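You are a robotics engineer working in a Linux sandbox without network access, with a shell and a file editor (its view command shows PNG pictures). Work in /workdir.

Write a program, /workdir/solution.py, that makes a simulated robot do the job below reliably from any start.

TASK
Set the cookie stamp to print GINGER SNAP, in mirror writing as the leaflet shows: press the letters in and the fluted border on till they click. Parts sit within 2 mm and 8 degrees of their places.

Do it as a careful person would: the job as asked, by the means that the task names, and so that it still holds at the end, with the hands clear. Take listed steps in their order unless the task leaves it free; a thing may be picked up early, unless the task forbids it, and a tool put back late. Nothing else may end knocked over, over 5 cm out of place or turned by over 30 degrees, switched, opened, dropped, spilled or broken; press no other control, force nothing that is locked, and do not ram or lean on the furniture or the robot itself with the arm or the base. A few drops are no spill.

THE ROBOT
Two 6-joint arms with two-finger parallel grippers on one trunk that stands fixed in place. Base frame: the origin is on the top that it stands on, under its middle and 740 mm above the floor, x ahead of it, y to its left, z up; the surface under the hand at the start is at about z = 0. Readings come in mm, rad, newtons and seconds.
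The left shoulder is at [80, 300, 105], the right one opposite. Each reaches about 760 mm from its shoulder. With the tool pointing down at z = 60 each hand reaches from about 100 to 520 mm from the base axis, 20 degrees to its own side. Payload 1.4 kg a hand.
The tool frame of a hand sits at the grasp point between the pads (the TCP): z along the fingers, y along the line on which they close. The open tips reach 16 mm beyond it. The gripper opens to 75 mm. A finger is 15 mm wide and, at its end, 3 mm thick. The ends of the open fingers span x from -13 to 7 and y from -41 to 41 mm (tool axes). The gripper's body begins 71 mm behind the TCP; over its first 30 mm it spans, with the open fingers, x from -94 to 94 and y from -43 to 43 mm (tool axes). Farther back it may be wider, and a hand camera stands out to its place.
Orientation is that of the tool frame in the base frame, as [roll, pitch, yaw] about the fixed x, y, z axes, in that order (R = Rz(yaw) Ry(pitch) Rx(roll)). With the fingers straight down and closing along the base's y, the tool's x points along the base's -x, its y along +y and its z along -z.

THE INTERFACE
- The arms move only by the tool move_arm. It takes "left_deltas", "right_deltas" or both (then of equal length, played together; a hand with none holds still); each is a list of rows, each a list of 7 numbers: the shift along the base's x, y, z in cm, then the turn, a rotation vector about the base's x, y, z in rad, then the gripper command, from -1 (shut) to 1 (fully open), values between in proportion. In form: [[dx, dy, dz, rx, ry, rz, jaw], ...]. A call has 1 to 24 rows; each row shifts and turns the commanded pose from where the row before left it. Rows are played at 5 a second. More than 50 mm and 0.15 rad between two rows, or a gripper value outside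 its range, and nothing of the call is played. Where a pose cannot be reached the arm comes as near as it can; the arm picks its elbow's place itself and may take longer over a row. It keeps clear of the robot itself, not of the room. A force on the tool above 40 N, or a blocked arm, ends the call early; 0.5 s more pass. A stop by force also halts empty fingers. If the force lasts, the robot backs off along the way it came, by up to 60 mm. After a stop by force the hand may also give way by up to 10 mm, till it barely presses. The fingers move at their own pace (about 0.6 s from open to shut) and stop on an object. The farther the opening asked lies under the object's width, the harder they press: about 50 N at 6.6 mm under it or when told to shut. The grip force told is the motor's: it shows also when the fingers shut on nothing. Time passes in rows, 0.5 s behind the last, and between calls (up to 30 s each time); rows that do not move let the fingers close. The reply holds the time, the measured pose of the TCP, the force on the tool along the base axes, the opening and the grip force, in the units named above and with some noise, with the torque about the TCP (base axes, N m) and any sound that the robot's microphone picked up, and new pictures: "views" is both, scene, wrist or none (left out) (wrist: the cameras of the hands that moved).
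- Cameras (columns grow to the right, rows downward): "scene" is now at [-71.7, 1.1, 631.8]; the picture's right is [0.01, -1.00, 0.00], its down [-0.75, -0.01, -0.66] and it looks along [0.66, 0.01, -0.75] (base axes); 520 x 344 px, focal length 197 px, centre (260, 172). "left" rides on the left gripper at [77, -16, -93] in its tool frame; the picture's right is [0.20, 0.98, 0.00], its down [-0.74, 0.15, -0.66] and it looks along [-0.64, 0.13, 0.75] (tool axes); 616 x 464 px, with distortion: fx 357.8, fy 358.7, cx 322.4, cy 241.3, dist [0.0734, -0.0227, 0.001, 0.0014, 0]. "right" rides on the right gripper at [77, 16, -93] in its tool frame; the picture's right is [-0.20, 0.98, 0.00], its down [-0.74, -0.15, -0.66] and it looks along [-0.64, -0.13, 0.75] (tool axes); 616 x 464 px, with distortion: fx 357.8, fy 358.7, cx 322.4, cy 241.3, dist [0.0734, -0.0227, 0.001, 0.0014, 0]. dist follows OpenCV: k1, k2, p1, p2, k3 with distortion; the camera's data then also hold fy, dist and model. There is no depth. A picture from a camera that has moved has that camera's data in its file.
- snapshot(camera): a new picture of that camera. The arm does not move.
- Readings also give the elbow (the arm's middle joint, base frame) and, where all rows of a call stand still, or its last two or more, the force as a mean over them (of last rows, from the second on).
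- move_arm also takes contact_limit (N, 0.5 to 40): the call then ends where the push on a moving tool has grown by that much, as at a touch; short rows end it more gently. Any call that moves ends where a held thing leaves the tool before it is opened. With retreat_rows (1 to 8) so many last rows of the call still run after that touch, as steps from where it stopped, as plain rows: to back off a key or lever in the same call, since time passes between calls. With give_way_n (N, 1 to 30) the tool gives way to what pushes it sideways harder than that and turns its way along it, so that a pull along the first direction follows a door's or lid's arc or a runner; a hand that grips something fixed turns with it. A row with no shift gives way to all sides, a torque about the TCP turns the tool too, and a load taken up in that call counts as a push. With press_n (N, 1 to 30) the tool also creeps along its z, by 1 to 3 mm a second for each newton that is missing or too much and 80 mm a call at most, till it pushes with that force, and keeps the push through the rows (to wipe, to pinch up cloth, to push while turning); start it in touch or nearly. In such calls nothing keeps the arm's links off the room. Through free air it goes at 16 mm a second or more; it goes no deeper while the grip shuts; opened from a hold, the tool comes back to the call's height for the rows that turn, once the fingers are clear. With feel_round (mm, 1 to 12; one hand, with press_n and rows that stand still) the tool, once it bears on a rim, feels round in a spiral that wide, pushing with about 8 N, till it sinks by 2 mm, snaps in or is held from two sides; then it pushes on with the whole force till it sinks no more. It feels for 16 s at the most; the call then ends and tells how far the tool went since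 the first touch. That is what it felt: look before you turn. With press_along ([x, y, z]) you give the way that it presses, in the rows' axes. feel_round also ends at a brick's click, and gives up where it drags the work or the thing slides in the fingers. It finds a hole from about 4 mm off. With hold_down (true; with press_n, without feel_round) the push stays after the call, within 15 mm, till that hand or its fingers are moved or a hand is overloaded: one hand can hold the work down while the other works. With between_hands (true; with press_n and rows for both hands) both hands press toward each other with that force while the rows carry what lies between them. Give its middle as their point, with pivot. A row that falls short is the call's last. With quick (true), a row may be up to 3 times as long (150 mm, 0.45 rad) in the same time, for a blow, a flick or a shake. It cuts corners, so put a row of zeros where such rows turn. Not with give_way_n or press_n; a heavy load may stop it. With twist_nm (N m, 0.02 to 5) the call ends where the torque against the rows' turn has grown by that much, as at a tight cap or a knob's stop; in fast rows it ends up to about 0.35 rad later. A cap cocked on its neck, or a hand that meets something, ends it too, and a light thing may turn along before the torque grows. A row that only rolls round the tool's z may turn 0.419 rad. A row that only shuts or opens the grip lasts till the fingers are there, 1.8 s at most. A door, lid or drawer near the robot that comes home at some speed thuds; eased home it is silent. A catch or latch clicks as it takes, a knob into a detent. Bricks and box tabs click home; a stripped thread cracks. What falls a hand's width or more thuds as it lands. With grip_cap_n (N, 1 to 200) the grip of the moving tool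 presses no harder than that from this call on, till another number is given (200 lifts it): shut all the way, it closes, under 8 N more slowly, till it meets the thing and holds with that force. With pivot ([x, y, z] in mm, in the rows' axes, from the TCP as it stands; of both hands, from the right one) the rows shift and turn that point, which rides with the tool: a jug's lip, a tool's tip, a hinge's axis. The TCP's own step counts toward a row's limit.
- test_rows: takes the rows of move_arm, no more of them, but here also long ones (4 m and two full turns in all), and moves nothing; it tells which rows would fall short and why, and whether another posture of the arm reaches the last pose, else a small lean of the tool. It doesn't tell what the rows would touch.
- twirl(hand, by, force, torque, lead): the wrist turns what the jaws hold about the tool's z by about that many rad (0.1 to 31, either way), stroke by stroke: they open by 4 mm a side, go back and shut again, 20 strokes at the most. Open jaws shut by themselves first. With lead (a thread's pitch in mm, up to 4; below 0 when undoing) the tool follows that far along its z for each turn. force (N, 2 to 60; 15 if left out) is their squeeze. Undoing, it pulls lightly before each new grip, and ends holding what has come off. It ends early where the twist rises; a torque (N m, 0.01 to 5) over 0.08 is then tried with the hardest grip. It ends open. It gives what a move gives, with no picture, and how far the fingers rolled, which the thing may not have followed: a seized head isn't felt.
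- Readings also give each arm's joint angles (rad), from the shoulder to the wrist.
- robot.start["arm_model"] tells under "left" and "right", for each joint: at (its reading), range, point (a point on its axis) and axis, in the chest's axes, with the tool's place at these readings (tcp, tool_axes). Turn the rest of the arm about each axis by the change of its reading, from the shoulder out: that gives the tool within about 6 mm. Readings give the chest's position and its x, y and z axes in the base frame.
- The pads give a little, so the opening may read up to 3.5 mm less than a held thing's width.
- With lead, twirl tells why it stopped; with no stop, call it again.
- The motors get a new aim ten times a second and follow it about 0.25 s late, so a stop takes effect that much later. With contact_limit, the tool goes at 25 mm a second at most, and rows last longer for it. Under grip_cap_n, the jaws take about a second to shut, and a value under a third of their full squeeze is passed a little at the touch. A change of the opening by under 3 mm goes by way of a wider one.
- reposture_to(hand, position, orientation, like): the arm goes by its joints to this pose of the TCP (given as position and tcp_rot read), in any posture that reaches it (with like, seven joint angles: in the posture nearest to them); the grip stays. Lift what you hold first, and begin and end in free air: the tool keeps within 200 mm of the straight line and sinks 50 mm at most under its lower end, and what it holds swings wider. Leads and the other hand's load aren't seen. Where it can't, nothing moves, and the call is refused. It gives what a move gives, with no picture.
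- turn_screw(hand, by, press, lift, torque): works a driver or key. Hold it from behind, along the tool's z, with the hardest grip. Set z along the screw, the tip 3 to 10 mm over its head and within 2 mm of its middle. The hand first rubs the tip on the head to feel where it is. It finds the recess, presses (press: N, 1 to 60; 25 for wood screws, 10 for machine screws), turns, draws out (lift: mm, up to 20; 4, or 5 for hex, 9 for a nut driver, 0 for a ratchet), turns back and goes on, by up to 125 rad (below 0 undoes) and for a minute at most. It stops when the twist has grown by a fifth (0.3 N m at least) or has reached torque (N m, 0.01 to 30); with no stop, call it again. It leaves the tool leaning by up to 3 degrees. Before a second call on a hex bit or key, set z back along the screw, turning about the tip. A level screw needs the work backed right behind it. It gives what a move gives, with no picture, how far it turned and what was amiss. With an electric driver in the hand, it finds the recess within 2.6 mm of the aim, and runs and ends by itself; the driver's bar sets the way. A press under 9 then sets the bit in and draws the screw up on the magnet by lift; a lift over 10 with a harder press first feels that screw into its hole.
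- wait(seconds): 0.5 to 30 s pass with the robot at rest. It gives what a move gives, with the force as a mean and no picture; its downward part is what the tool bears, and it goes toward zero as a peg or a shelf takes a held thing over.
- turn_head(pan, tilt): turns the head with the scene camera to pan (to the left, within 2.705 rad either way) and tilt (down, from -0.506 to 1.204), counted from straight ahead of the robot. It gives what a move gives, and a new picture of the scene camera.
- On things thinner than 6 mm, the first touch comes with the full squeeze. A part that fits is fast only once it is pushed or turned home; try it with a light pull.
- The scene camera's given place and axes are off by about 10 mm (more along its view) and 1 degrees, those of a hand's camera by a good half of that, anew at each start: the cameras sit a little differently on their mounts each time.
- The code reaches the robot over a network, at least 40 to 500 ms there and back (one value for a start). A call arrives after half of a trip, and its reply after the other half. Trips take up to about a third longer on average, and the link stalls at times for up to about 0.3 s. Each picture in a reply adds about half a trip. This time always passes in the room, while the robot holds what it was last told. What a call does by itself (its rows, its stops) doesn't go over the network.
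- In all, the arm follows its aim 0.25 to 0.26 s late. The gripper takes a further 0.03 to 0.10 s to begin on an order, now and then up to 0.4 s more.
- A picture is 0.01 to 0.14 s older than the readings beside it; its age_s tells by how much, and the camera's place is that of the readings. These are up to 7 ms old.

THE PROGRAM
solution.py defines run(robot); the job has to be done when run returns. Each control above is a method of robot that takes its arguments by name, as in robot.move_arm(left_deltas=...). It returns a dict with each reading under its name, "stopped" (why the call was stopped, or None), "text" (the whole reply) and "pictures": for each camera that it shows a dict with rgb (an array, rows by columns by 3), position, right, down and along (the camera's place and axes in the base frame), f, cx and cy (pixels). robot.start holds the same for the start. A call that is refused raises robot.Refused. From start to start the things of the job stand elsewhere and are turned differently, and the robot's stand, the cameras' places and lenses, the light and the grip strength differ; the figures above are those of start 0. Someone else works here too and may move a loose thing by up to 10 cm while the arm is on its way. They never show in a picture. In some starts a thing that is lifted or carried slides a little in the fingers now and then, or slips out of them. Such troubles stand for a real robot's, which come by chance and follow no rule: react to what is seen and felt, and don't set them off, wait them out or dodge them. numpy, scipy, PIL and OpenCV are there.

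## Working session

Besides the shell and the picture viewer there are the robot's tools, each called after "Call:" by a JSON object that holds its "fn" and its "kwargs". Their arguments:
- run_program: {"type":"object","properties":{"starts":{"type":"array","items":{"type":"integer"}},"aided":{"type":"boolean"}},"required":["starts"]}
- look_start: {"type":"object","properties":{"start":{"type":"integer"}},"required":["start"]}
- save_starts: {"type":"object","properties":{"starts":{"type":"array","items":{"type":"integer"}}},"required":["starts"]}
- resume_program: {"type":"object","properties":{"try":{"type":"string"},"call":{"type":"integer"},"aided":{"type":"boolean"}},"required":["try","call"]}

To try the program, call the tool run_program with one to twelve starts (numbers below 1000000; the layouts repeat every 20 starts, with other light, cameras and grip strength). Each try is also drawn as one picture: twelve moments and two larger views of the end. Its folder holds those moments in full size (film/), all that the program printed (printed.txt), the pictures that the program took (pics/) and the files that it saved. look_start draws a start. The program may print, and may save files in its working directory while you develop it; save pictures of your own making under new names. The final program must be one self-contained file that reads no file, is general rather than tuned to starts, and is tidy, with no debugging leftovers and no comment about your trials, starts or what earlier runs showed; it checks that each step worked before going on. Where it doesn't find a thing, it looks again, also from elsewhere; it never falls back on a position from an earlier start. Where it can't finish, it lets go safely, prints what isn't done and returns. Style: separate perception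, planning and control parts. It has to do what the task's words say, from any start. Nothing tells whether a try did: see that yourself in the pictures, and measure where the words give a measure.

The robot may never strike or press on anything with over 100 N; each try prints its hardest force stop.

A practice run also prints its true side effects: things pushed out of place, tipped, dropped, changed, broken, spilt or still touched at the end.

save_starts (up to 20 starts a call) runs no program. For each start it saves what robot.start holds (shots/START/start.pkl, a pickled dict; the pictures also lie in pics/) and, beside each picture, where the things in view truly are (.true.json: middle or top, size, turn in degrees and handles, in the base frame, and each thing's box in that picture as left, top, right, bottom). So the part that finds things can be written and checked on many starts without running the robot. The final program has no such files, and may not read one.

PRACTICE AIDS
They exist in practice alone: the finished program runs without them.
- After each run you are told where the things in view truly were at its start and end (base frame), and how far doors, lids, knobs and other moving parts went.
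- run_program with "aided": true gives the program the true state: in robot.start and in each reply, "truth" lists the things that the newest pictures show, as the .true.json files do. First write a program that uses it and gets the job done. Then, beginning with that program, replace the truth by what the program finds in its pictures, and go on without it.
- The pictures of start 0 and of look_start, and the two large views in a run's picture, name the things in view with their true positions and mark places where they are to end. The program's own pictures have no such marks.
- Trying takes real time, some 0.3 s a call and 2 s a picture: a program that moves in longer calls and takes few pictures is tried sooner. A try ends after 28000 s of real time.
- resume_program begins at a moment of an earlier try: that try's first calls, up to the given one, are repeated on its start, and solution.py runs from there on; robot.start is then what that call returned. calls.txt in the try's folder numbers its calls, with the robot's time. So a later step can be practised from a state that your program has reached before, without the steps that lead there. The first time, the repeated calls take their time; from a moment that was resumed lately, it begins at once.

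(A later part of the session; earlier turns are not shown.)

```bash
cd /workdir; cat src/e_world.py
```

```text
BORDER_NAME, TIPPED = 'border', '?'
CELLS = TABLE[4::8, 4::8].reshape(-1, 3)


def view_quality(rays):
    """How well a letter can be read along rays from the camera."""
    distance = norm(rays, axis=-1)
    return np.clip((430 - distance) / 130, 0, 1) * np.clip((-rays[..., 2] / distance - .4) / .25, 0, 1)


def ways_round(name):
    return spin(Z, [0, 180] if name == BORDER_NAME or name in SAME_UPSIDE_DOWN + TIPPED else [0])


class Part:
    """A loose letter or the border. A letter that does not stand upright has no name yet."""

    def __init__(self, name, matrix):
        self.name, self.pose, self.seen, self.evidence = name, matrix, None, 0

    @property
    def shape(self):
        return BORDER if self.name == BORDER_NAME else LETTER

    @property
    def edges(self):
        return {BORDER_NAME: border_edges, TIPPED: tipped_edges}.get(self.name) or GLYPHS[self.name].edges

    @property
    def middle(self):
        return apply(self.pose, MIDDLE)

    def solids(self):
        return [placed(solid, self.pose) for solid in (WALLS if self.name == BORDER_NAME else [LETTER.solid])]

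    def update(self, matrix, picture):
        """Takes a new sighting; a part that looks the same both ways keeps its way round."""
        self.pose = min(matrix @ ways_round(self.name), key=lambda turned: apart(turned, self.pose)[1])
        self.seen = picture

    def take(self, reading, weight, picture):
        """Counts a reading for or against the letter's name and turn."""
        agrees = reading.name == self.name and any(
            apart(turned, self.pose)[1] < 40 for turned in reading.fit.pose @ ways_round(self.name))
        self.evidence = min(self.evidence + (weight if agrees else -weight), 1.5)
        if agrees or self.evidence < 0:
            self.name, self.evidence = reading.name, abs(self.evidence)
            self.update(reading.fit.pose, picture)


class World:
    """What is known of the table, brought up to date by every picture."""

    def __init__(self, leaflet, stamp, sides):
        self.leaflet, self.leaflet_doubt, self.stamp, self.stamp_seen = leaflet, 30, stamp, None
        self.parts, self.filled, self.framed = [], set(), False
        self.clicks, self.suspects, self.puzzles = 0, Counter(), Counter()
        self.sides, self.bare = sides, np.zeros(TABLE.shape[:2], np.float32)
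        self.on_table = (np.abs(CELLS[:, 1] - (sides[0] - sides[1]) / 2) < sum(sides) / 2 - 70) & (CELLS[:, 0] > 70)
        self.interest = 1.0 * self.on_table * (np.hypot(CELLS[:, 0] - 60, np.abs(CELLS[:, 1]) - 300) < 580)

    def named(self, name):
        return [part for part in self.parts if part.name == name]

    def letters(self):
        return [part for part in self.parts if part.name != BORDER_NAME]

    def leaflet_solid(self):
        return placed(LEAFLET_SOLID, self.leaflet)

    def room(self):
        """What may stand beyond the table's sides and behind the leaflet."""
        back = apply(self.leaflet, 195 * X)[0]
        return [np.array([plane]) for plane in ((0, -1, 0, self.sides[0] - 30), (0, 1, 0, self.sides[1] - 30), (-1, 0, 0, back))]

    def stamp_solids(self):
        return [placed(solid, self.stamp) for solid in (FOOT, PLATE.solid)]

    def in_sockets(self, solid, but=None):
        return [placed(solid, self.stamp @ SEATS[socket]) for socket in self.filled - {but}]

    def on_stamp(self):
        """The stamp with the letters in it."""
        return self.stamp_solids() + self.in_sockets(LETTER.solid)

    def walls(self):
        borders = [Part(BORDER_NAME, self.stamp @ BORDER_SEAT)] if self.framed else self.named(BORDER_NAME)
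        return [solid for border in borders for solid in border.solids()]

    def solids(self, but=None):
        loose = [solid for part in self.parts if part is not but for solid in part.solids()]
        return [self.leaflet_solid(), *self.on_stamp(), *loose, *(self.walls() if self.framed else ())]

    def wonder_about(self, place, radius, weight):
        self.interest += weight * self.on_table * np.exp(-.5 * (norm(CELLS[:, :2] - place[:2], axis=1) / radius) ** 2)

    def forget(self, part):
        if part in self.parts:
            self.parts.remove(part)
        self.wonder_about(part.middle, 70, 2)

    def missing(self):
        return [name for socket, name in enumerate(TEXT) if socket not in self.filled]

    def lacking(self, held):
        """Whether any letter is neither set, nor held, nor known to be somewhere."""
        known = Counter(part.name for part in self.parts + [held] if part)
        return (Counter(self.missing()) - known).total() > known[TIPPED]

    def doubtful(self):
        """The letters that have not been read for sure, or of which there seem to be too many."""
        return [part for part in self.letters() if part.name != TIPPED and (
            part.evidence < .3 or len(self.named(part.name)) > self.missing().count(part.name))]

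    def owed(self):
        """How many of the seated parts have yet to click."""
        return len(self.filled) + self.framed - self.clicks

    def hear(self, sounds, place):
        """Counts the clicks. After a pop, what is seated near the place has likely come loose."""
        self.clicks += min(sounds.count('snap') - sounds.count('pop'), 1)
        if 'pop' in sounds:
            local = apply(inv(self.stamp), place)
            for socket in self.filled:
                self.suspects[socket] += .03 + np.exp(-(norm((SEATS[socket][:3, 3] - local)[:2]) / 22) ** 2)
            self.suspects[BORDER_NAME] += .3 * self.framed

    def seat(self, key):
        """Notes that a socket's letter, or the border, is in its seat, whether it has clicked or not."""
        if key == BORDER_NAME:
            self.framed = True
        else:
            self.filled.add(key)
        self.suspects[key] += .8

    def unseat(self, key):
        if key == BORDER_NAME:
            self.framed = False
            self.parts.append(Part(BORDER_NAME, self.stamp @ BORDER_SEAT))
        self.filled.discard(key)
        del self.suspects[key]
        self.wonder_about(self.stamp[:3, 3], 70, 3)

    def observe(self, picture, held=None):
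        self.observe_leaflet(picture)
        self.observe_stamp(picture)
        if not self.framed and not (held and held.name == BORDER_NAME):
            self.observe_border(picture)
        self.observe_table(picture)
        if len(self.filled) < len(TEXT):
            self.observe_letters(picture, held)

    def observe_leaflet(self, picture):
        found, match = find_leaflet(picture, self.leaflet, (30, 6, 4, 2), (4, 2, 1, 1))
        if match < .8:
            found, match = find_leaflet(picture, self.leaflet, (120, 15, 12, 6), (12, 4, 4, 2))
        if match > .85:
            self.leaflet, self.leaflet_doubt = found, 0

    def observe_stamp(self, picture):
        fit = find_stamp(picture, self.stamp, self.filled, [self.leaflet_solid(), *self.walls()])
        least = .78 if moved(fit.pose, self.stamp, 8, 3) else .55
        if fit.share > least and fit.count > 85 and lean(fit.pose) < 5:
            self.stamp, self.stamp_seen = fit.pose, picture

    def observe_border(self, picture):
        known = next(iter(self.named(BORDER_NAME)), None)
        fit = find_border(picture, known and known.pose, [self.leaflet_solid(), *self.on_stamp()])
        if fit.share > .68 and fit.count > (90 if known and apart(fit.pose, known.pose)[0] < 10 else 140):
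            if not known:
                known = Part(BORDER_NAME, fit.pose)
                self.parts.append(known)
            known.update(fit.pose, picture)

    def observe_table(self, picture):
        """Marks where bare wood shows, and loses interest in what has been seen."""
        solids, signs = self.solids(), CELLS + SIGN
        near = np.clip((430 - norm(TABLE - picture.eye, axis=-1)) / 150, 0, 1)
        weight = .7 * near * picture.from_above(picture.open_to(0, solids), 0)
        self.bare += weight * ((picture.from_above(picture.warmth, 0) > .17) - self.bare)
        seen = .4 * picture.sees(signs) + .55 * picture.sees(signs, solids)
        self.interest *= 1 - view_quality(signs - picture.eye) * seen

    def observe_letters(self, picture, held):
        """Reads every red spot, follows the known letters and, if any is lacking, looks into what is left over."""
        walls = self.walls()
        solids = self.on_stamp() + walls
        free = (picture.open_to(LETTER_HEIGHT, [self.leaflet_solid()])
                * picture.open_to(0, walls + self.in_sockets(SIGN_SOLID), 3))
        spots = peaks(picture.from_above(picture.red * free, LETTER_HEIGHT), 20, .04) + Z * LETTER_HEIGHT
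        near = spots[norm(spots - picture.eye, axis=1) < 420][:14]
        unread = [spot for spot in near if not self.read_spot(picture, spot, solids)]
        for part in self.letters():
            if part.seen is not picture and picture.distance(part.middle) < 300:
                self.follow(picture, part, free, spots, solids)
        if self.lacking(held):
            unread += self.observe_tipped(picture, solids)
            for spot in unread:
                self.puzzle_over(picture, spot)

    def levels_under(self, picture, spot):
        """The heights at which a letter with its red at a spot may stand."""
        over_stamp = apply(inv(self.stamp), picture.on_level(picture.pixels(spot), STAMP_HEIGHT + 18))
        if (np.abs(over_stamp[:2]) > (60, 90)).any():
            return [2]
        return [2, STAMP_HEIGHT, STAMP_HEIGHT - 9] if self.stamp_seen is picture or not self.filled else []

    def read_spot(self, picture, spot, solids):
        readings = sorted((reading for level in self.levels_under(picture, spot)
                           for reading in read_letter(picture, picture.pixels(spot), level, solids)),
                          key=lambda reading: -reading.score)
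        if not readings or not readings[0].sound:
            return False
        best, found = readings[0], Part(readings[0].name, readings[0].fit.pose)
        for socket, seat in enumerate(SEATS):
            if TEXT[socket] == best.name and not all(
                    moved(found.pose, way, 5, 10) for way in self.stamp @ seat @ ways_round(best.name)):
                if socket not in self.filled:
                    self.seat(socket)
                return True
        lead = best.score - max([other.score for other in readings if other.name != best.name], default=0)
        weight = .01 + min(lead / .12, 1) * max(view_quality(found.middle - picture.eye), .1)
        namesakes = self.named(best.name) if len(self.named(best.name)) >= self.missing().count(best.name) else []
        same = [part for part in self.letters() if norm(part.middle - found.middle) < (
            40 if part in namesakes and part.seen is not picture else 18)]
        part = min(same, key=lambda part: norm(part.middle - found.middle), default=found)
        if part is found:
            self.parts.append(part)
        part.take(best, weight, picture)
        return True

    def follow(self, picture, part, free, spots, solids):
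        """Finds a known letter again, or forgets it where its place is seen empty."""
        if not picture.sees(part.middle[None]).all():
            return
        if part.name == TIPPED:
            fit = follow_tipped(picture, part.pose, solids)
            fit = fit if fit.share > .66 else None
        else:
            reading = read_again(picture, part.name, part.pose, solids)
            fit = reading.fit if reading.score > 1 and reading.fit.share > .5 and reading.fit.count > 30 else None
        if fit:
            return part.update(fit.pose, picture)
        around = part.middle + grid([-14, 14], [-14, 14], [12])
        in_view = picture.sample(free, picture.pixels(around)).all() and picture.sees(around, self.solids(part)).all()
        if part.name == TIPPED:
            spots = pale_spots(picture, free, .2)
        if in_view and not (norm(spots - part.middle, axis=1) < 35).any():
            self.forget(part)

    def observe_tipped(self, picture, solids):
        """Fits a letter's body to pale spots that nothing known accounts for. Returns those where none fits."""
        foot, plate = self.stamp_solids()
        known = [solid for part in self.letters() if part.seen is picture for solid in part.solids()]
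        free = (picture.open_to(16, [self.leaflet_solid()], -10) * picture.open_to(0, solids[2:] + known, 3)
                * np.maximum(picture.open_to(0, [foot], 3), 1 - picture.open_to(0, [plate], -2)))
        unexplained = []
        for spot in [spot for spot in pale_spots(picture, free, .27) if gap(self.leaflet_solid(), spot) > 0][:3]:
            fits = [find_tipped(picture, spot, level, solids) for level in self.levels_under(picture, spot)]
            fit = max(fits, key=lambda fit: fit.merit, default=Fit(None, 0, 0))
            if fit.share < .72 or lean(fit.pose) < 12 or view_quality(spot - picture.eye) < .6:
                unexplained.append(spot)
                continue
            found = Part(TIPPED, fit.pose)
            self.parts = [part for part in self.parts if part.name == BORDER_NAME or part.seen is picture
                          or norm(part.middle - found.middle) > 22] + [found]
            found.seen = picture
        return unexplained

    def puzzle_over(self, picture, spot):
        """Marks a spot that was not made out for another look, with less hope each time."""
        offsets = [norm(picture.pixels(part.middle) - picture.pixels(spot)) for part in self.letters()]
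        if min(offsets, default=np.inf) > 25 * picture.scale(spot) and self.levels_under(picture, spot):
            place = tuple(spot[:2] // 40)
            self.wonder_about(spot, 15, 5 * .4 ** self.puzzles[place])
            self.puzzles[place] += view_quality(spot - picture.eye)

    def check_socket(self, picture, socket):
        """How high (mm) the right letter stands over its seat: inf where it is not there, None where it is unclear."""
        name, seat = TEXT[socket], self.stamp @ SEATS[socket]
        solids = [*self.in_sockets(UNDER_SIGN, socket), *self.stamp_solids(), *self.walls()]
        poses = seat @ shift(0, 0, np.arange(0, 11.))
        start = poses[picture.rate(GLYPHS[name].edges, seat, poses, solids, .7).argmax()]
        fit = picture.fit(GLYPHS[name].edges, start, (.3, .3, 3, 1, 1, 1.5), 1.5, solids)
        reading, offset = Reading(name, fit, *likeness(picture, name, fit.pose, solids)), untwist(inv(seat) @ fit.pose)
        if self.stamp_seen is not picture or reading.in_view < .8:
            return None
        if reading.match > .7 and reading.score > 1 and norm(offset[:2]) < 2:
            return offset[2]
        return np.inf if reading.score < .8 else None

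    def check_border(self, picture):
        """How high (mm) the border's highest corner stands over its seat, or None where that is unclear."""
        seat = self.stamp @ BORDER_SEAT
        fit = picture.fit(border_edges, seat, (.4, .4, 4, 3, 3, .4), 5, self.on_stamp())
        if self.stamp_seen is not picture or fit.share < .6 or fit.count < 120:
            return None
        return (apply(inv(seat) @ fit.pose, BORDER.corners) - BORDER.corners)[:, 2].max()
```

```bash
cd /workdir; cat src/f_planning.py
```

```text
# ======================================================================================
# Planning
# ======================================================================================

JOINTS = [0, 1, 3, 4, 5, 6]


class Trouble(Exception):
    """A step did not work; the job looks again and plans anew."""


def from_segment(points, start, end):
    run = end - start
    part = np.clip(((points - start) * run).sum(-1) / (run * run).sum(-1), 0, 1)
    return norm(points - start - part[..., None] * run, axis=-1)


class ArmModel:
    """An arm's kinematics, with the errors of its readings and its camera's place on the hand."""

    def __init__(self, start, side):
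        model, chest = start['arm_model'][side], np.array(start['chest position'])
        self.side, self.at, self.range = side, np.array(model['at'])[JOINTS], np.array(model['range'])[JOINTS]
        self.point, self.axis = np.array(model['point'])[JOINTS] + chest, unit(np.array(model['axis'])[JOINTS])
        self.home = pose(model['tcp'] + chest, Rotation.from_matrix(np.transpose(model['tool_axes'])).as_matrix())
        self.offsets, self.stand = np.zeros(6), np.eye(4)
        point, axis = self.point, self.axis
        wrist = point[4] + axis[4] * np.linalg.lstsq(np.c_[axis[4], -axis[5]], point[5] - point[4], rcond=None)[0][0]
        links = np.diff([*point[:4], wrist], axis=0)
        links -= np.outer(links @ axis[1], axis[1])
        self.wrist, self.shoulder, self.links = apply(inv(self.home), wrist), norm(links[0, :2]), norm(links[1:], axis=1)
        self.sign = np.sign(np.diag(self.angles(self.forward(self.at + .01 * np.eye(6))) - self.angles(self.home)))
        self.zero = self.at - self.sign * self.angles(self.home)
        self.mount = self.given_mount = inv(read_pose(start, side)) @ camera_pose(start['pictures'][side])

    def chain(self, joints, count):
        matrix = np.eye(4)
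        for i in range(count):
            turn = spin(self.axis[i], np.degrees(joints[..., i] - self.at[i]))
            turn[..., :3, 3] = self.point[i] - turn[..., :3, :3] @ self.point[i]
            matrix = matrix @ turn
        return matrix

    def forward(self, joints):
        """The tool's pose as the robot reads it."""
        return self.chain(joints, 6) @ self.home

    def angles(self, tools):
        """The arm's angles in closed form: a turning plane with three links, then two turns of the wrist."""
        x, y, z = np.moveaxis(tools[..., :3, 3] + tools[..., :3, :3] @ self.wrist - [*self.point[0, :2], self.point[1, 2]], -1, 0)
        azimuth = np.arctan2(y, x)
        local = spin(Z, -np.degrees(azimuth)) @ tools
        pitch, aside = np.arctan2(local[..., 0, 2], -local[..., 2, 2]), np.arcsin(np.clip(local[..., 1, 2], -1, 1))
        ahead = local[..., 0, :3] * np.cos(pitch)[..., None] + local[..., 2, :3] * np.sin(pitch)[..., None]
        upper, lower, hand = self.links
        out, up = np.hypot(x, y) - self.shoulder - hand * np.sin(pitch), z + hand * np.cos(pitch)
        bend = np.arccos(np.clip((out ** 2 + up ** 2 - upper ** 2 - lower ** 2) / (2 * upper * lower), -1, 1))
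        rise = np.arctan2(up, out) + np.arctan2(lower * np.sin(bend), upper + lower * np.cos(bend))
        return np.stack([azimuth, rise, bend, pitch - rise + bend, aside, np.arctan2(ahead[..., 1], -ahead[..., 0])], -1)

    def inverse(self, tools):
        return self.zero + self.sign * self.angles(tools)

    def tool(self, joints):
        """The tool's true pose."""
        return self.stand @ self.forward(joints + self.offsets)

    def joints(self, tools):
        return self.inverse(inv(self.stand) @ tools) - self.offsets

    def margin(self, joints):
        """How far (rad) the joints are from their limits and the elbow from being straight."""
        room = np.minimum(joints - self.range[:, 0], self.range[:, 1] - joints).min(-1)
        return np.minimum(room, (joints[..., 2] - self.zero[2] - max(-self.offsets[2], 0)) * .5 - .12)

    def within_reach(self, tool):
        """The joints for a pose in free air; at the end of the arm's reach the fingers point outward a little."""
        tip = apply(tool, TIP * Z)
        axis = unit(np.cross(tip - self.point[0], Z))
        joints = self.joints(pose(tip) @ spin(axis, np.arange(0, 20.)) @ pose(-tip) @ tool)
        return joints[(np.minimum(self.margin(joints), .04) - 1e-3 * np.arange(20)).argmax()]

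    def wrist_gap(self, joints, solids):
        """How far (mm) the wrist stays from solids."""
        points = apply(self.chain(joints, 4), self.point[3:5])
        return np.min([gap(solid, points).min(-1) for solid in solids], 0) - 50

    def self_gap(self, joints):
        """How far (mm) the hand is from where the robot stops it for its own body's sake."""
        points = apply(self.forward(joints), np.r_[grid([-94, 0], [-45, 45], [-71, -100]), [(0, 0, 15), (90, 0, -90), (70, 0, -120)]])
        shoulder, elbow = apply(self.chain(joints, 1), self.point[1:2]), apply(self.chain(joints, 2), self.point[2:3])
        upper_arm = from_segment(points, shoulder, elbow) - np.repeat([92, 80], [8, 3])
        column = from_segment(points, self.point[0] * [1, 1, 0], self.point[0] * [1, 1, 0] + 110 * Z) - 80
        pole = norm(points[..., :2] + [30, 0], axis=-1) - 125
        return np.min([upper_arm, column, pole], (0, -1))

    def calibrate(self, sightings, guess, doubt):
        """Fits the readings' errors to sightings: shots, each with the stamp's pose in the camera's frame.

        doubt tells how far (mm) the stamp may be from the guess. Returns the stamp and the worst miss.
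        """
        joints, stamps = np.array([shot.joints for shot, _ in sightings]), np.array([seen for _, seen in sightings])

        def misses(values):
            self.offsets, self.stand = values[:6], twist(values[6:12])
            stamp = levelled(guess, STAMP_HEIGHT) @ shift(*values[12:14], 0) @ spin(Z, values[14])
            return stamp, untwist(inv(stamp) @ self.tool(joints) @ self.mount @ stamps) / np.repeat([1, .007], 3)

        spread = np.repeat([.05, 5, .01, doubt], [6, 3, 3, 3])
        best = least_squares(lambda values: np.r_[misses(values)[1].ravel(), values / spread], np.zeros(15),
                             x_scale=spread, loss='soft_l1')
        stamp, errors = misses(best.x)
        return stamp, norm(errors, axis=1).max()


def read_pose(reading, side):
    return pose(reading[side + '_position'], Rotation.from_euler('xyz', reading[side + '_tcp_rot']).as_matrix())


def raised(matrix, height):
    return shift(0, 0, height) @ matrix


def clearance(tools, points, solids, floor=0.):
    """How far points on the tool stay from solids and over a floor, for each pose (up to 40 mm)."""
    gaps = np.empty(len(tools))
    for first in range(0, len(tools), 500):
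        places = apply(tools[first:first + 500], points).astype(np.float32)
        least, middle = np.minimum(places[..., 2].min(1) - floor, 40), places.mean(1)
        radius = norm(points - points.mean(0), axis=1).max()
        for solid in solids:
            near = gap(solid, middle) < radius + 40
            least[near] = np.minimum(least[near], gap(solid.astype(np.float32), places[near]).min(1))
        gaps[first:first + 500] = least
    return gaps


def opening_for(part):
    return 18.0 if part.name == BORDER_NAME else 34.0


def grips_for(name):
    """The poses of the tool, in a part's frame, in which it may be gripped."""
    if name == BORDER_NAME:
        x, side, turn, tilt = grid([-10, 10], [-1, 1], [0, 180], steps(20, 10)).T
        tips = shift(x, side * WALL_MIDDLE[1], BORDER_HEIGHT - 11) @ spin(Z, turn)
    elif name == TIPPED:
        turn, tilt = grid([0, 90, 180, 270], np.arange(-180, 180, 6)).T
        return pose(MIDDLE) @ spin(Z, turn) @ spin(Y, -tilt) @ DOWN @ shift(0, 0, -TIP - 1)
    else:
        turn, tilt = grid([0, 90, 180, 270], steps(35, 5)).T
        tips = spin(Z, turn) @ shift(tilt / 6 - 1.5, 0, 15 + .08 * np.abs(tilt))
    return tips @ spin(Y, -tilt) @ DOWN @ shift(0, 0, -TIP)


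def squared(grip, planned):
    """A grip as it is once the fingers have shut and turned the part to face them."""
    axis = planned[:3, 1]
    result = pose(grip[:3, 3], twist(np.r_[0, 0, 0, np.cross(grip[:3, 1], axis)])[:3, :3] @ grip[:3, :3])
    return pose(axis * (axis @ apply(planned, TIP * Z) - axis @ apply(result, TIP * Z))) @ result


def tool_tilt(tools):
    """Degrees between the fingers and straight down."""
    return 180 - lean(tools)


Pick = namedtuple('Pick', 'cost arm part grip')
Put = namedtuple('Put', 'cost pose seat')


class Planner:
    """Chooses views, grips, places to put things and ways between them."""

    FLOOR, STOPOVER, HOPELESS = 32., 8., 100.

    def __init__(self, world, arms):
        self.world, self.arms, self.failures = world, arms, []
        self.parking, self.parked = {}, {}
        for arm in arms:
            self.choose_parking(arm)

    def choose_parking(self, arm):
        """A posture out to the arm's own side, as far as there is room, and a box round the arm there."""
        azimuths = np.arange(35, -15, -5) * np.sign(arm.point[0, 1])
        tools, room = shift(*arm.point[0, :2], 0) @ spin(Z, azimuths) @ shift(220, 0, 160) @ DOWN, self.world.room()
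        spare = np.minimum(clearance(tools, PALM, room), arm.wrist_gap(arm.joints(tools), room))
        tool = tools[np.minimum(spare, 20).argmax()]
        points = np.r_[apply(tool, PALM), arm.point[0] + grid([-110, 45], [-45, 45], [0])][:, :2]
        self.parking[arm], self.parked[arm] = arm.joints(tool), box((*points.min(0) - 10, 0), (*points.max(0) + 10, 500))

    def obstacles(self, arm, but=None):
        leaflet = self.world.leaflet_solid() - [0, 0, 0, self.world.leaflet_doubt]
        others = [self.parked[other] for other in self.arms if other is not arm]
        return [leaflet, *self.world.solids(but)[1:], *self.world.room(), *others]

    def effort(self, arm, tools, opening, solids):
        """The cost of working at tool poses: near limits, near things, or where it went wrong before."""
        flat = tools.reshape(-1, 4, 4)
        cost, joints = np.full(len(flat), np.inf), arm.joints(flat)
        margin = np.minimum(arm.margin(joints), arm.margin(arm.joints(raised(flat, 22))) + .02)
        able = (margin > .02) & (tool_tilt(flat) < 42)
        own, room = arm.self_gap(joints[able]), clearance(flat[able], hand_points(opening), solids)
        room = np.minimum(room, arm.wrist_gap(joints[able], self.world.room()))
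        cost[able] = (16 * np.maximum(.22 - margin[able], 0) + .2 * np.maximum(12 - own, 0) + .4 * np.maximum(7 - room, 0)
                      + 3 * np.maximum(2 - room, 0) + np.where((own < -38) | (room < -2), np.inf, 0)
                      + (tool_tilt(flat[able]) / 22) ** 2)
        for other, tool in self.failures:
            if other is arm:
                cost += 3 * (norm(flat[:, :3, 3] - tool[:3, 3], axis=1) < 25) * (norm(flat[:, :3, :3] - tool[:3, :3], axis=(1, 2)) < .3)
        return cost.reshape(tools.shape[:-2])

    def seating(self, arm, part, grips, seats):
        """For each grip, the cost of setting the part into the best of its seats, and which that is."""
        if not len(seats):
            return np.full(len(grips), np.inf), np.zeros(len(grips), int)
        tools = (levelled(self.world.stamp, STAMP_HEIGHT) @ seats)[:, None] @ grips
        cost = self.effort(arm, tools, opening_for(part), self.obstacles(arm, part))
        outward = np.degrees(np.arcsin(-grips[:, 2, 0]))
        usable = (np.abs(grips[:, 1, 1]) > .97) & (tool_tilt(grips) < 38)
        if part.name != BORDER_NAME:
            usable &= apply(grips, FINGER[[0, 4]])[..., 2].min(1) > SOCKET_DEPTH + .5
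        return np.where(usable, cost.min(0) + .12 * np.maximum(8 - outward, 0), np.inf), cost.argmin(0)

    def rests(self, part):
        """Level poses on bare table, clear of everything else."""
        half = part.shape.corners[-1, :2] + (4 if part.name == BORDER_NAME else 10)
        outline = np.vstack([rectangle(half * size, 8, 7) for size in (.6, 1)])
        x, y, turn = grid(np.arange(130, 490, 20), steps(340, 20), np.arange(0, 360, 30)).T
        rests = shift(x, y, 0) @ spin(Z, turn)
        cells = np.round((apply(rests, outline)[..., :2] - TABLE[0, 0, :2]) / CELL).astype(int)
        bare = cv2.erode(self.world.bare, np.ones((5, 5)))[cells[..., 0], cells[..., 1]].min(1)
        room = clearance(rests, outline, self.world.solids(part) + self.world.room(), -40)
        fitness = np.minimum(room, 25) - 60 * np.maximum(.5 - bare, 0) - np.abs(y) / 60
        spots = []
        while len(spots) < 20 and fitness.max() > -10:
            here = norm(rests[:, :2, 3] - rests[fitness.argmax(), :2, 3], axis=1)
            spots.append(np.flatnonzero((here < 1) & (fitness > fitness.max() - 10)))
            fitness[here < 45] = -np.inf
        spots = np.concatenate(spots or [np.zeros(0, int)])
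        return rests[spots], .15 * np.maximum(20 - room[spots], 0) + 12 * np.maximum(.5 - bare[spots], 0)

    def onward(self, part, rests, seats):
        """The cost of the next step from poses on the table: to seat the part or, lying, to right it."""
        cost, upright = np.full(len(rests), self.HOPELESS), lean(rests[0]) < 1
        grips = grips_for(('I' if part.name == TIPPED else part.name) if upright else TIPPED)
        for arm in self.arms:
            if upright and len(seats):
                later = self.seating(arm, part, grips, seats)[0]
            else:
                later = np.where(tool_tilt(grips) < (1 if upright else 56), 0, np.inf)
            later[tool_tilt(rests[0] @ grips) > 38] = np.inf
            for index in np.argsort(later)[:min(6, np.isfinite(later).sum())]:
                now = self.effort(arm, rests @ grips[index], opening_for(part), self.obstacles(arm, part))
                cost = np.minimum(cost, now + later[index])
        return cost + (0 if upright else self.STOPOVER)

    def stopovers(self, part, seats):
        """A function that gives the best way to put the part on the table from a grip."""
        rests, crowding = self.rests(part)
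        faces = [np.eye(4)] + [spin(axis, turn) for axis in (X, Y) for turn in (90, -90) if part.name != BORDER_NAME]

        def grounded(turned):
            return raised(turned, -apply(turned, part.shape.corners)[:, 2].min()) if lean(turned) > 1 else turned

        @lru_cache
        def onward(face):
            return self.onward(part, rests @ grounded(faces[face]), seats)

        def best(arm, grip):
            puts = [Put(np.inf, None, None)]
            for index, face in enumerate(faces if len(rests) else ()):
                tool = face @ grip
                excess = max(tool_tilt(tool) - 33, 0)
                if excess < 23 and abs(tool[2, 1]) < .3:
                    poses = rests @ grounded(spin(unit(np.cross(Z, tool[:3, 2]) + 1e-9), excess) @ face)
                    cost = self.effort(arm, poses @ grip, opening_for(part), self.obstacles(arm, part))
                    cost += onward(index) + crowding + self.STOPOVER + (excess / 12) ** 2
                    puts.append(Put(cost.min(), poses[cost.argmin()], None))
            return min(puts, key=lambda put: put.cost)

        return best

    def choose_pick(self, part, seats):
        """The arm and the grip with which a part gets to its seat most easily."""
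        grips, options = grips_for(part.name), []
        for arm in self.arms:
            cost = self.effort(arm, part.pose @ grips, opening_for(part), self.obstacles(arm, part))
            cost[np.abs((part.pose @ grips)[:, 2, 1]) > .5] = np.inf
            seating = self.seating(arm, part, grips, seats)[0]
            options += [(cost[i], seating[i], arm, grips[i]) for i in np.flatnonzero(np.isfinite(cost))]
        picks = [Pick(cost + seating, arm, part, grip) for cost, seating, arm, grip in options]
        best, stopover = min(picks, key=lambda pick: pick.cost, default=Pick(np.inf, None, part, None)), None
        for cost, _, arm, grip in sorted(options, key=lambda option: option[0]):
            if cost + self.STOPOVER < best.cost:
                stopover = stopover or self.stopovers(part, seats)
                best = min(best, Pick(cost + stopover(arm, grip).cost, arm, part, grip), key=lambda pick: pick.cost)
        return best

    def choose_put(self, arm, part, grip, seats):
        """Where a held part goes: into a seat if it can, else onto the table for a new grip."""
        (cost,), (index,) = self.seating(arm, part, grip[None], seats)
        puts = [Put(cost - 3, None, seats[index])] if np.isfinite(cost) else []
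        if cost > self.STOPOVER:
            puts.append(self.stopovers(part, seats)(arm, grip))
        return min(puts, key=lambda put: put.cost)

    def choose_press(self, target, opening):
        """The arm, and the tool's pose in a target's frame, to press on it with the fingers closing along its y."""
        turn, tilt = grid([0, 180] if opening else [0, 90, 180, 270], steps(30, 10)).T
        poses = spin(Z, turn) @ spin(Y, -tilt) @ DOWN
        tips = apply(poses, FINGER[[0, 4]] * [1, 0, 1])
        lowest = np.exp(-tips[..., 2:]) / np.exp(-tips[..., 2:]).sum(1, keepdims=True)
        poses = pose(-(tips * lowest).sum(1)) @ poses
        costs = np.array([self.effort(arm, raised(target @ poses, 10), opening, self.obstacles(arm))
                          for arm in self.arms]) + turn % 180 / 90
        if not np.isfinite(costs.min()):
            raise Trouble('the place to press is out of reach')
        arm, index = np.unravel_index(costs.argmin(), costs.shape)
        return self.arms[arm], poses[index]

    def safety(self, arm, joints, points):
        """How much room (mm) the hand has in postures that it passes through."""
        room = clearance(arm.tool(joints), points, self.obstacles(arm), self.FLOOR)
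        wrist = arm.wrist_gap(joints, self.world.room())
        return np.min([room, wrist, arm.self_gap(joints) + 15, 400 * arm.margin(joints) + 15], 0)

    def choose_view(self, views, gains, now, points, room):
        """The safe view with the most gain for the way there, and that gain."""
        gains = gains * .4 ** views.uses / (1 + .4 * np.abs(views.joints - now).max(1))
        gains *= np.clip(self.safety(views.arm, views.joints, points) - room, 0, 1)
        return gains.argmax(), gains.max()

    def route(self, arm, start, goal, points):
        """Postures that lead to a goal with room all the way, if need be over higher and nearer ones."""
        def eased(joints, up, back):
            tool = arm.tool(joints)
            return arm.joints(pose(up * Z - back * unit((tool[:3, 3] - arm.point[0]) * [1, 1, 0])) @ tool)

        ways = [[goal]]
        for up, back in ((30, 0), (30, 50), (0, -50), (70, 0), (70, 70), (70, -70), (30, 120), (120, 140), (130, -60)):
            first, last = eased(start, up, back), eased(goal, up, back)
            ways += [[eased((start + goal) / 2, up, back), goal], [first, goal], [last, goal], [first, last, goal]]
        ends = np.minimum(self.safety(arm, np.array([start, goal]), points) - 1, 18)
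        best, most = None, -6
        for way in ways:
            path = np.vstack([np.linspace(a, b, 3 + int(np.abs(b - a).max() / .04)) for a, b in zip([start] + way, way)])
            places = arm.tool(path)[:, :3, 3]
            needed = np.min([end + .1 * norm(places - place, axis=1) for end, place in zip(ends, places[[0, -1]])], 0)
            spare = (self.safety(arm, path, points) - np.minimum(needed, 18)).min()
            if spare >= 0:
                return way
            if spare > most:
                best, most = way, spare
        if best is None:
            raise Trouble('no free way')
        return best


class Views:
    """Postures from which a hand's camera looks down on the table."""

    def __init__(self, arm, shot):
        self.arm, self.lens = arm, Picture(shot, arm.mount, hand_solids(JAW_OPEN))
        rows, columns = self.lens.valid.shape
        flat = (grid(range(rows), range(columns))[:, ::-1] - self.lens.centre) / self.lens.focal
        seen = self.lens.sees(apply(arm.mount, 300 * np.c_[flat, np.ones(len(flat))])).reshape(rows, columns)
        self.mask = cv2.erode(seen.astype(np.float32), np.ones((31, 31)))
        azimuth, radius, height, turn, tilt, aside = np.random.default_rng(0).uniform(
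            (-110, 130, 80, -115, -45, -25), (110, 540, 210, 115, 20, 25), (9000, 6)).T
        tools = (shift(*arm.point[0, :2], 0) @ spin(Z, azimuth) @ shift(radius, 0, height)
                 @ spin(Z, turn) @ spin(Y, -tilt) @ spin(X, aside) @ DOWN)
        joints = arm.joints(tools)
        self.joints = joints[(arm.margin(joints) > .12) & (arm.self_gap(joints) > 20) & (tools[:, 0, 3] > 60)]
        self.uses = np.zeros(len(self.joints))

    def showing(self, points):
        """For each posture and point, whether the point is in the picture."""
        return self.lens.sample(self.mask, self.lens.pixels(apply(inv(self.arm.tool(self.joints)), points)))

    def quality(self, points):
        """For each posture and point, how well the camera sees it, and from how far."""
        rays = points - (self.arm.tool(self.joints) @ self.arm.mount)[:, None, :3, 3]
        return view_quality(rays) * self.showing(points), norm(rays, axis=-1)

    def of_whole(self, points):
        """For each posture, how good a close view of all of some points it gives."""
        quality, distance = self.quality(points)
        return quality.mean(1) ** 3 * np.clip(1.6 - distance.mean(1) / 300, 0, 1)

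    def of_cells(self, interest):
        """For each posture, how much of what is of interest on the table it shows."""
        near = norm(CELLS - self.arm.point[0], axis=1) < 680
        cells = np.argsort(-interest * near)[:1200]
        return sum(self.quality(CELLS[some] + SIGN)[0] @ interest[some] for some in np.array_split(cells, 8))
```

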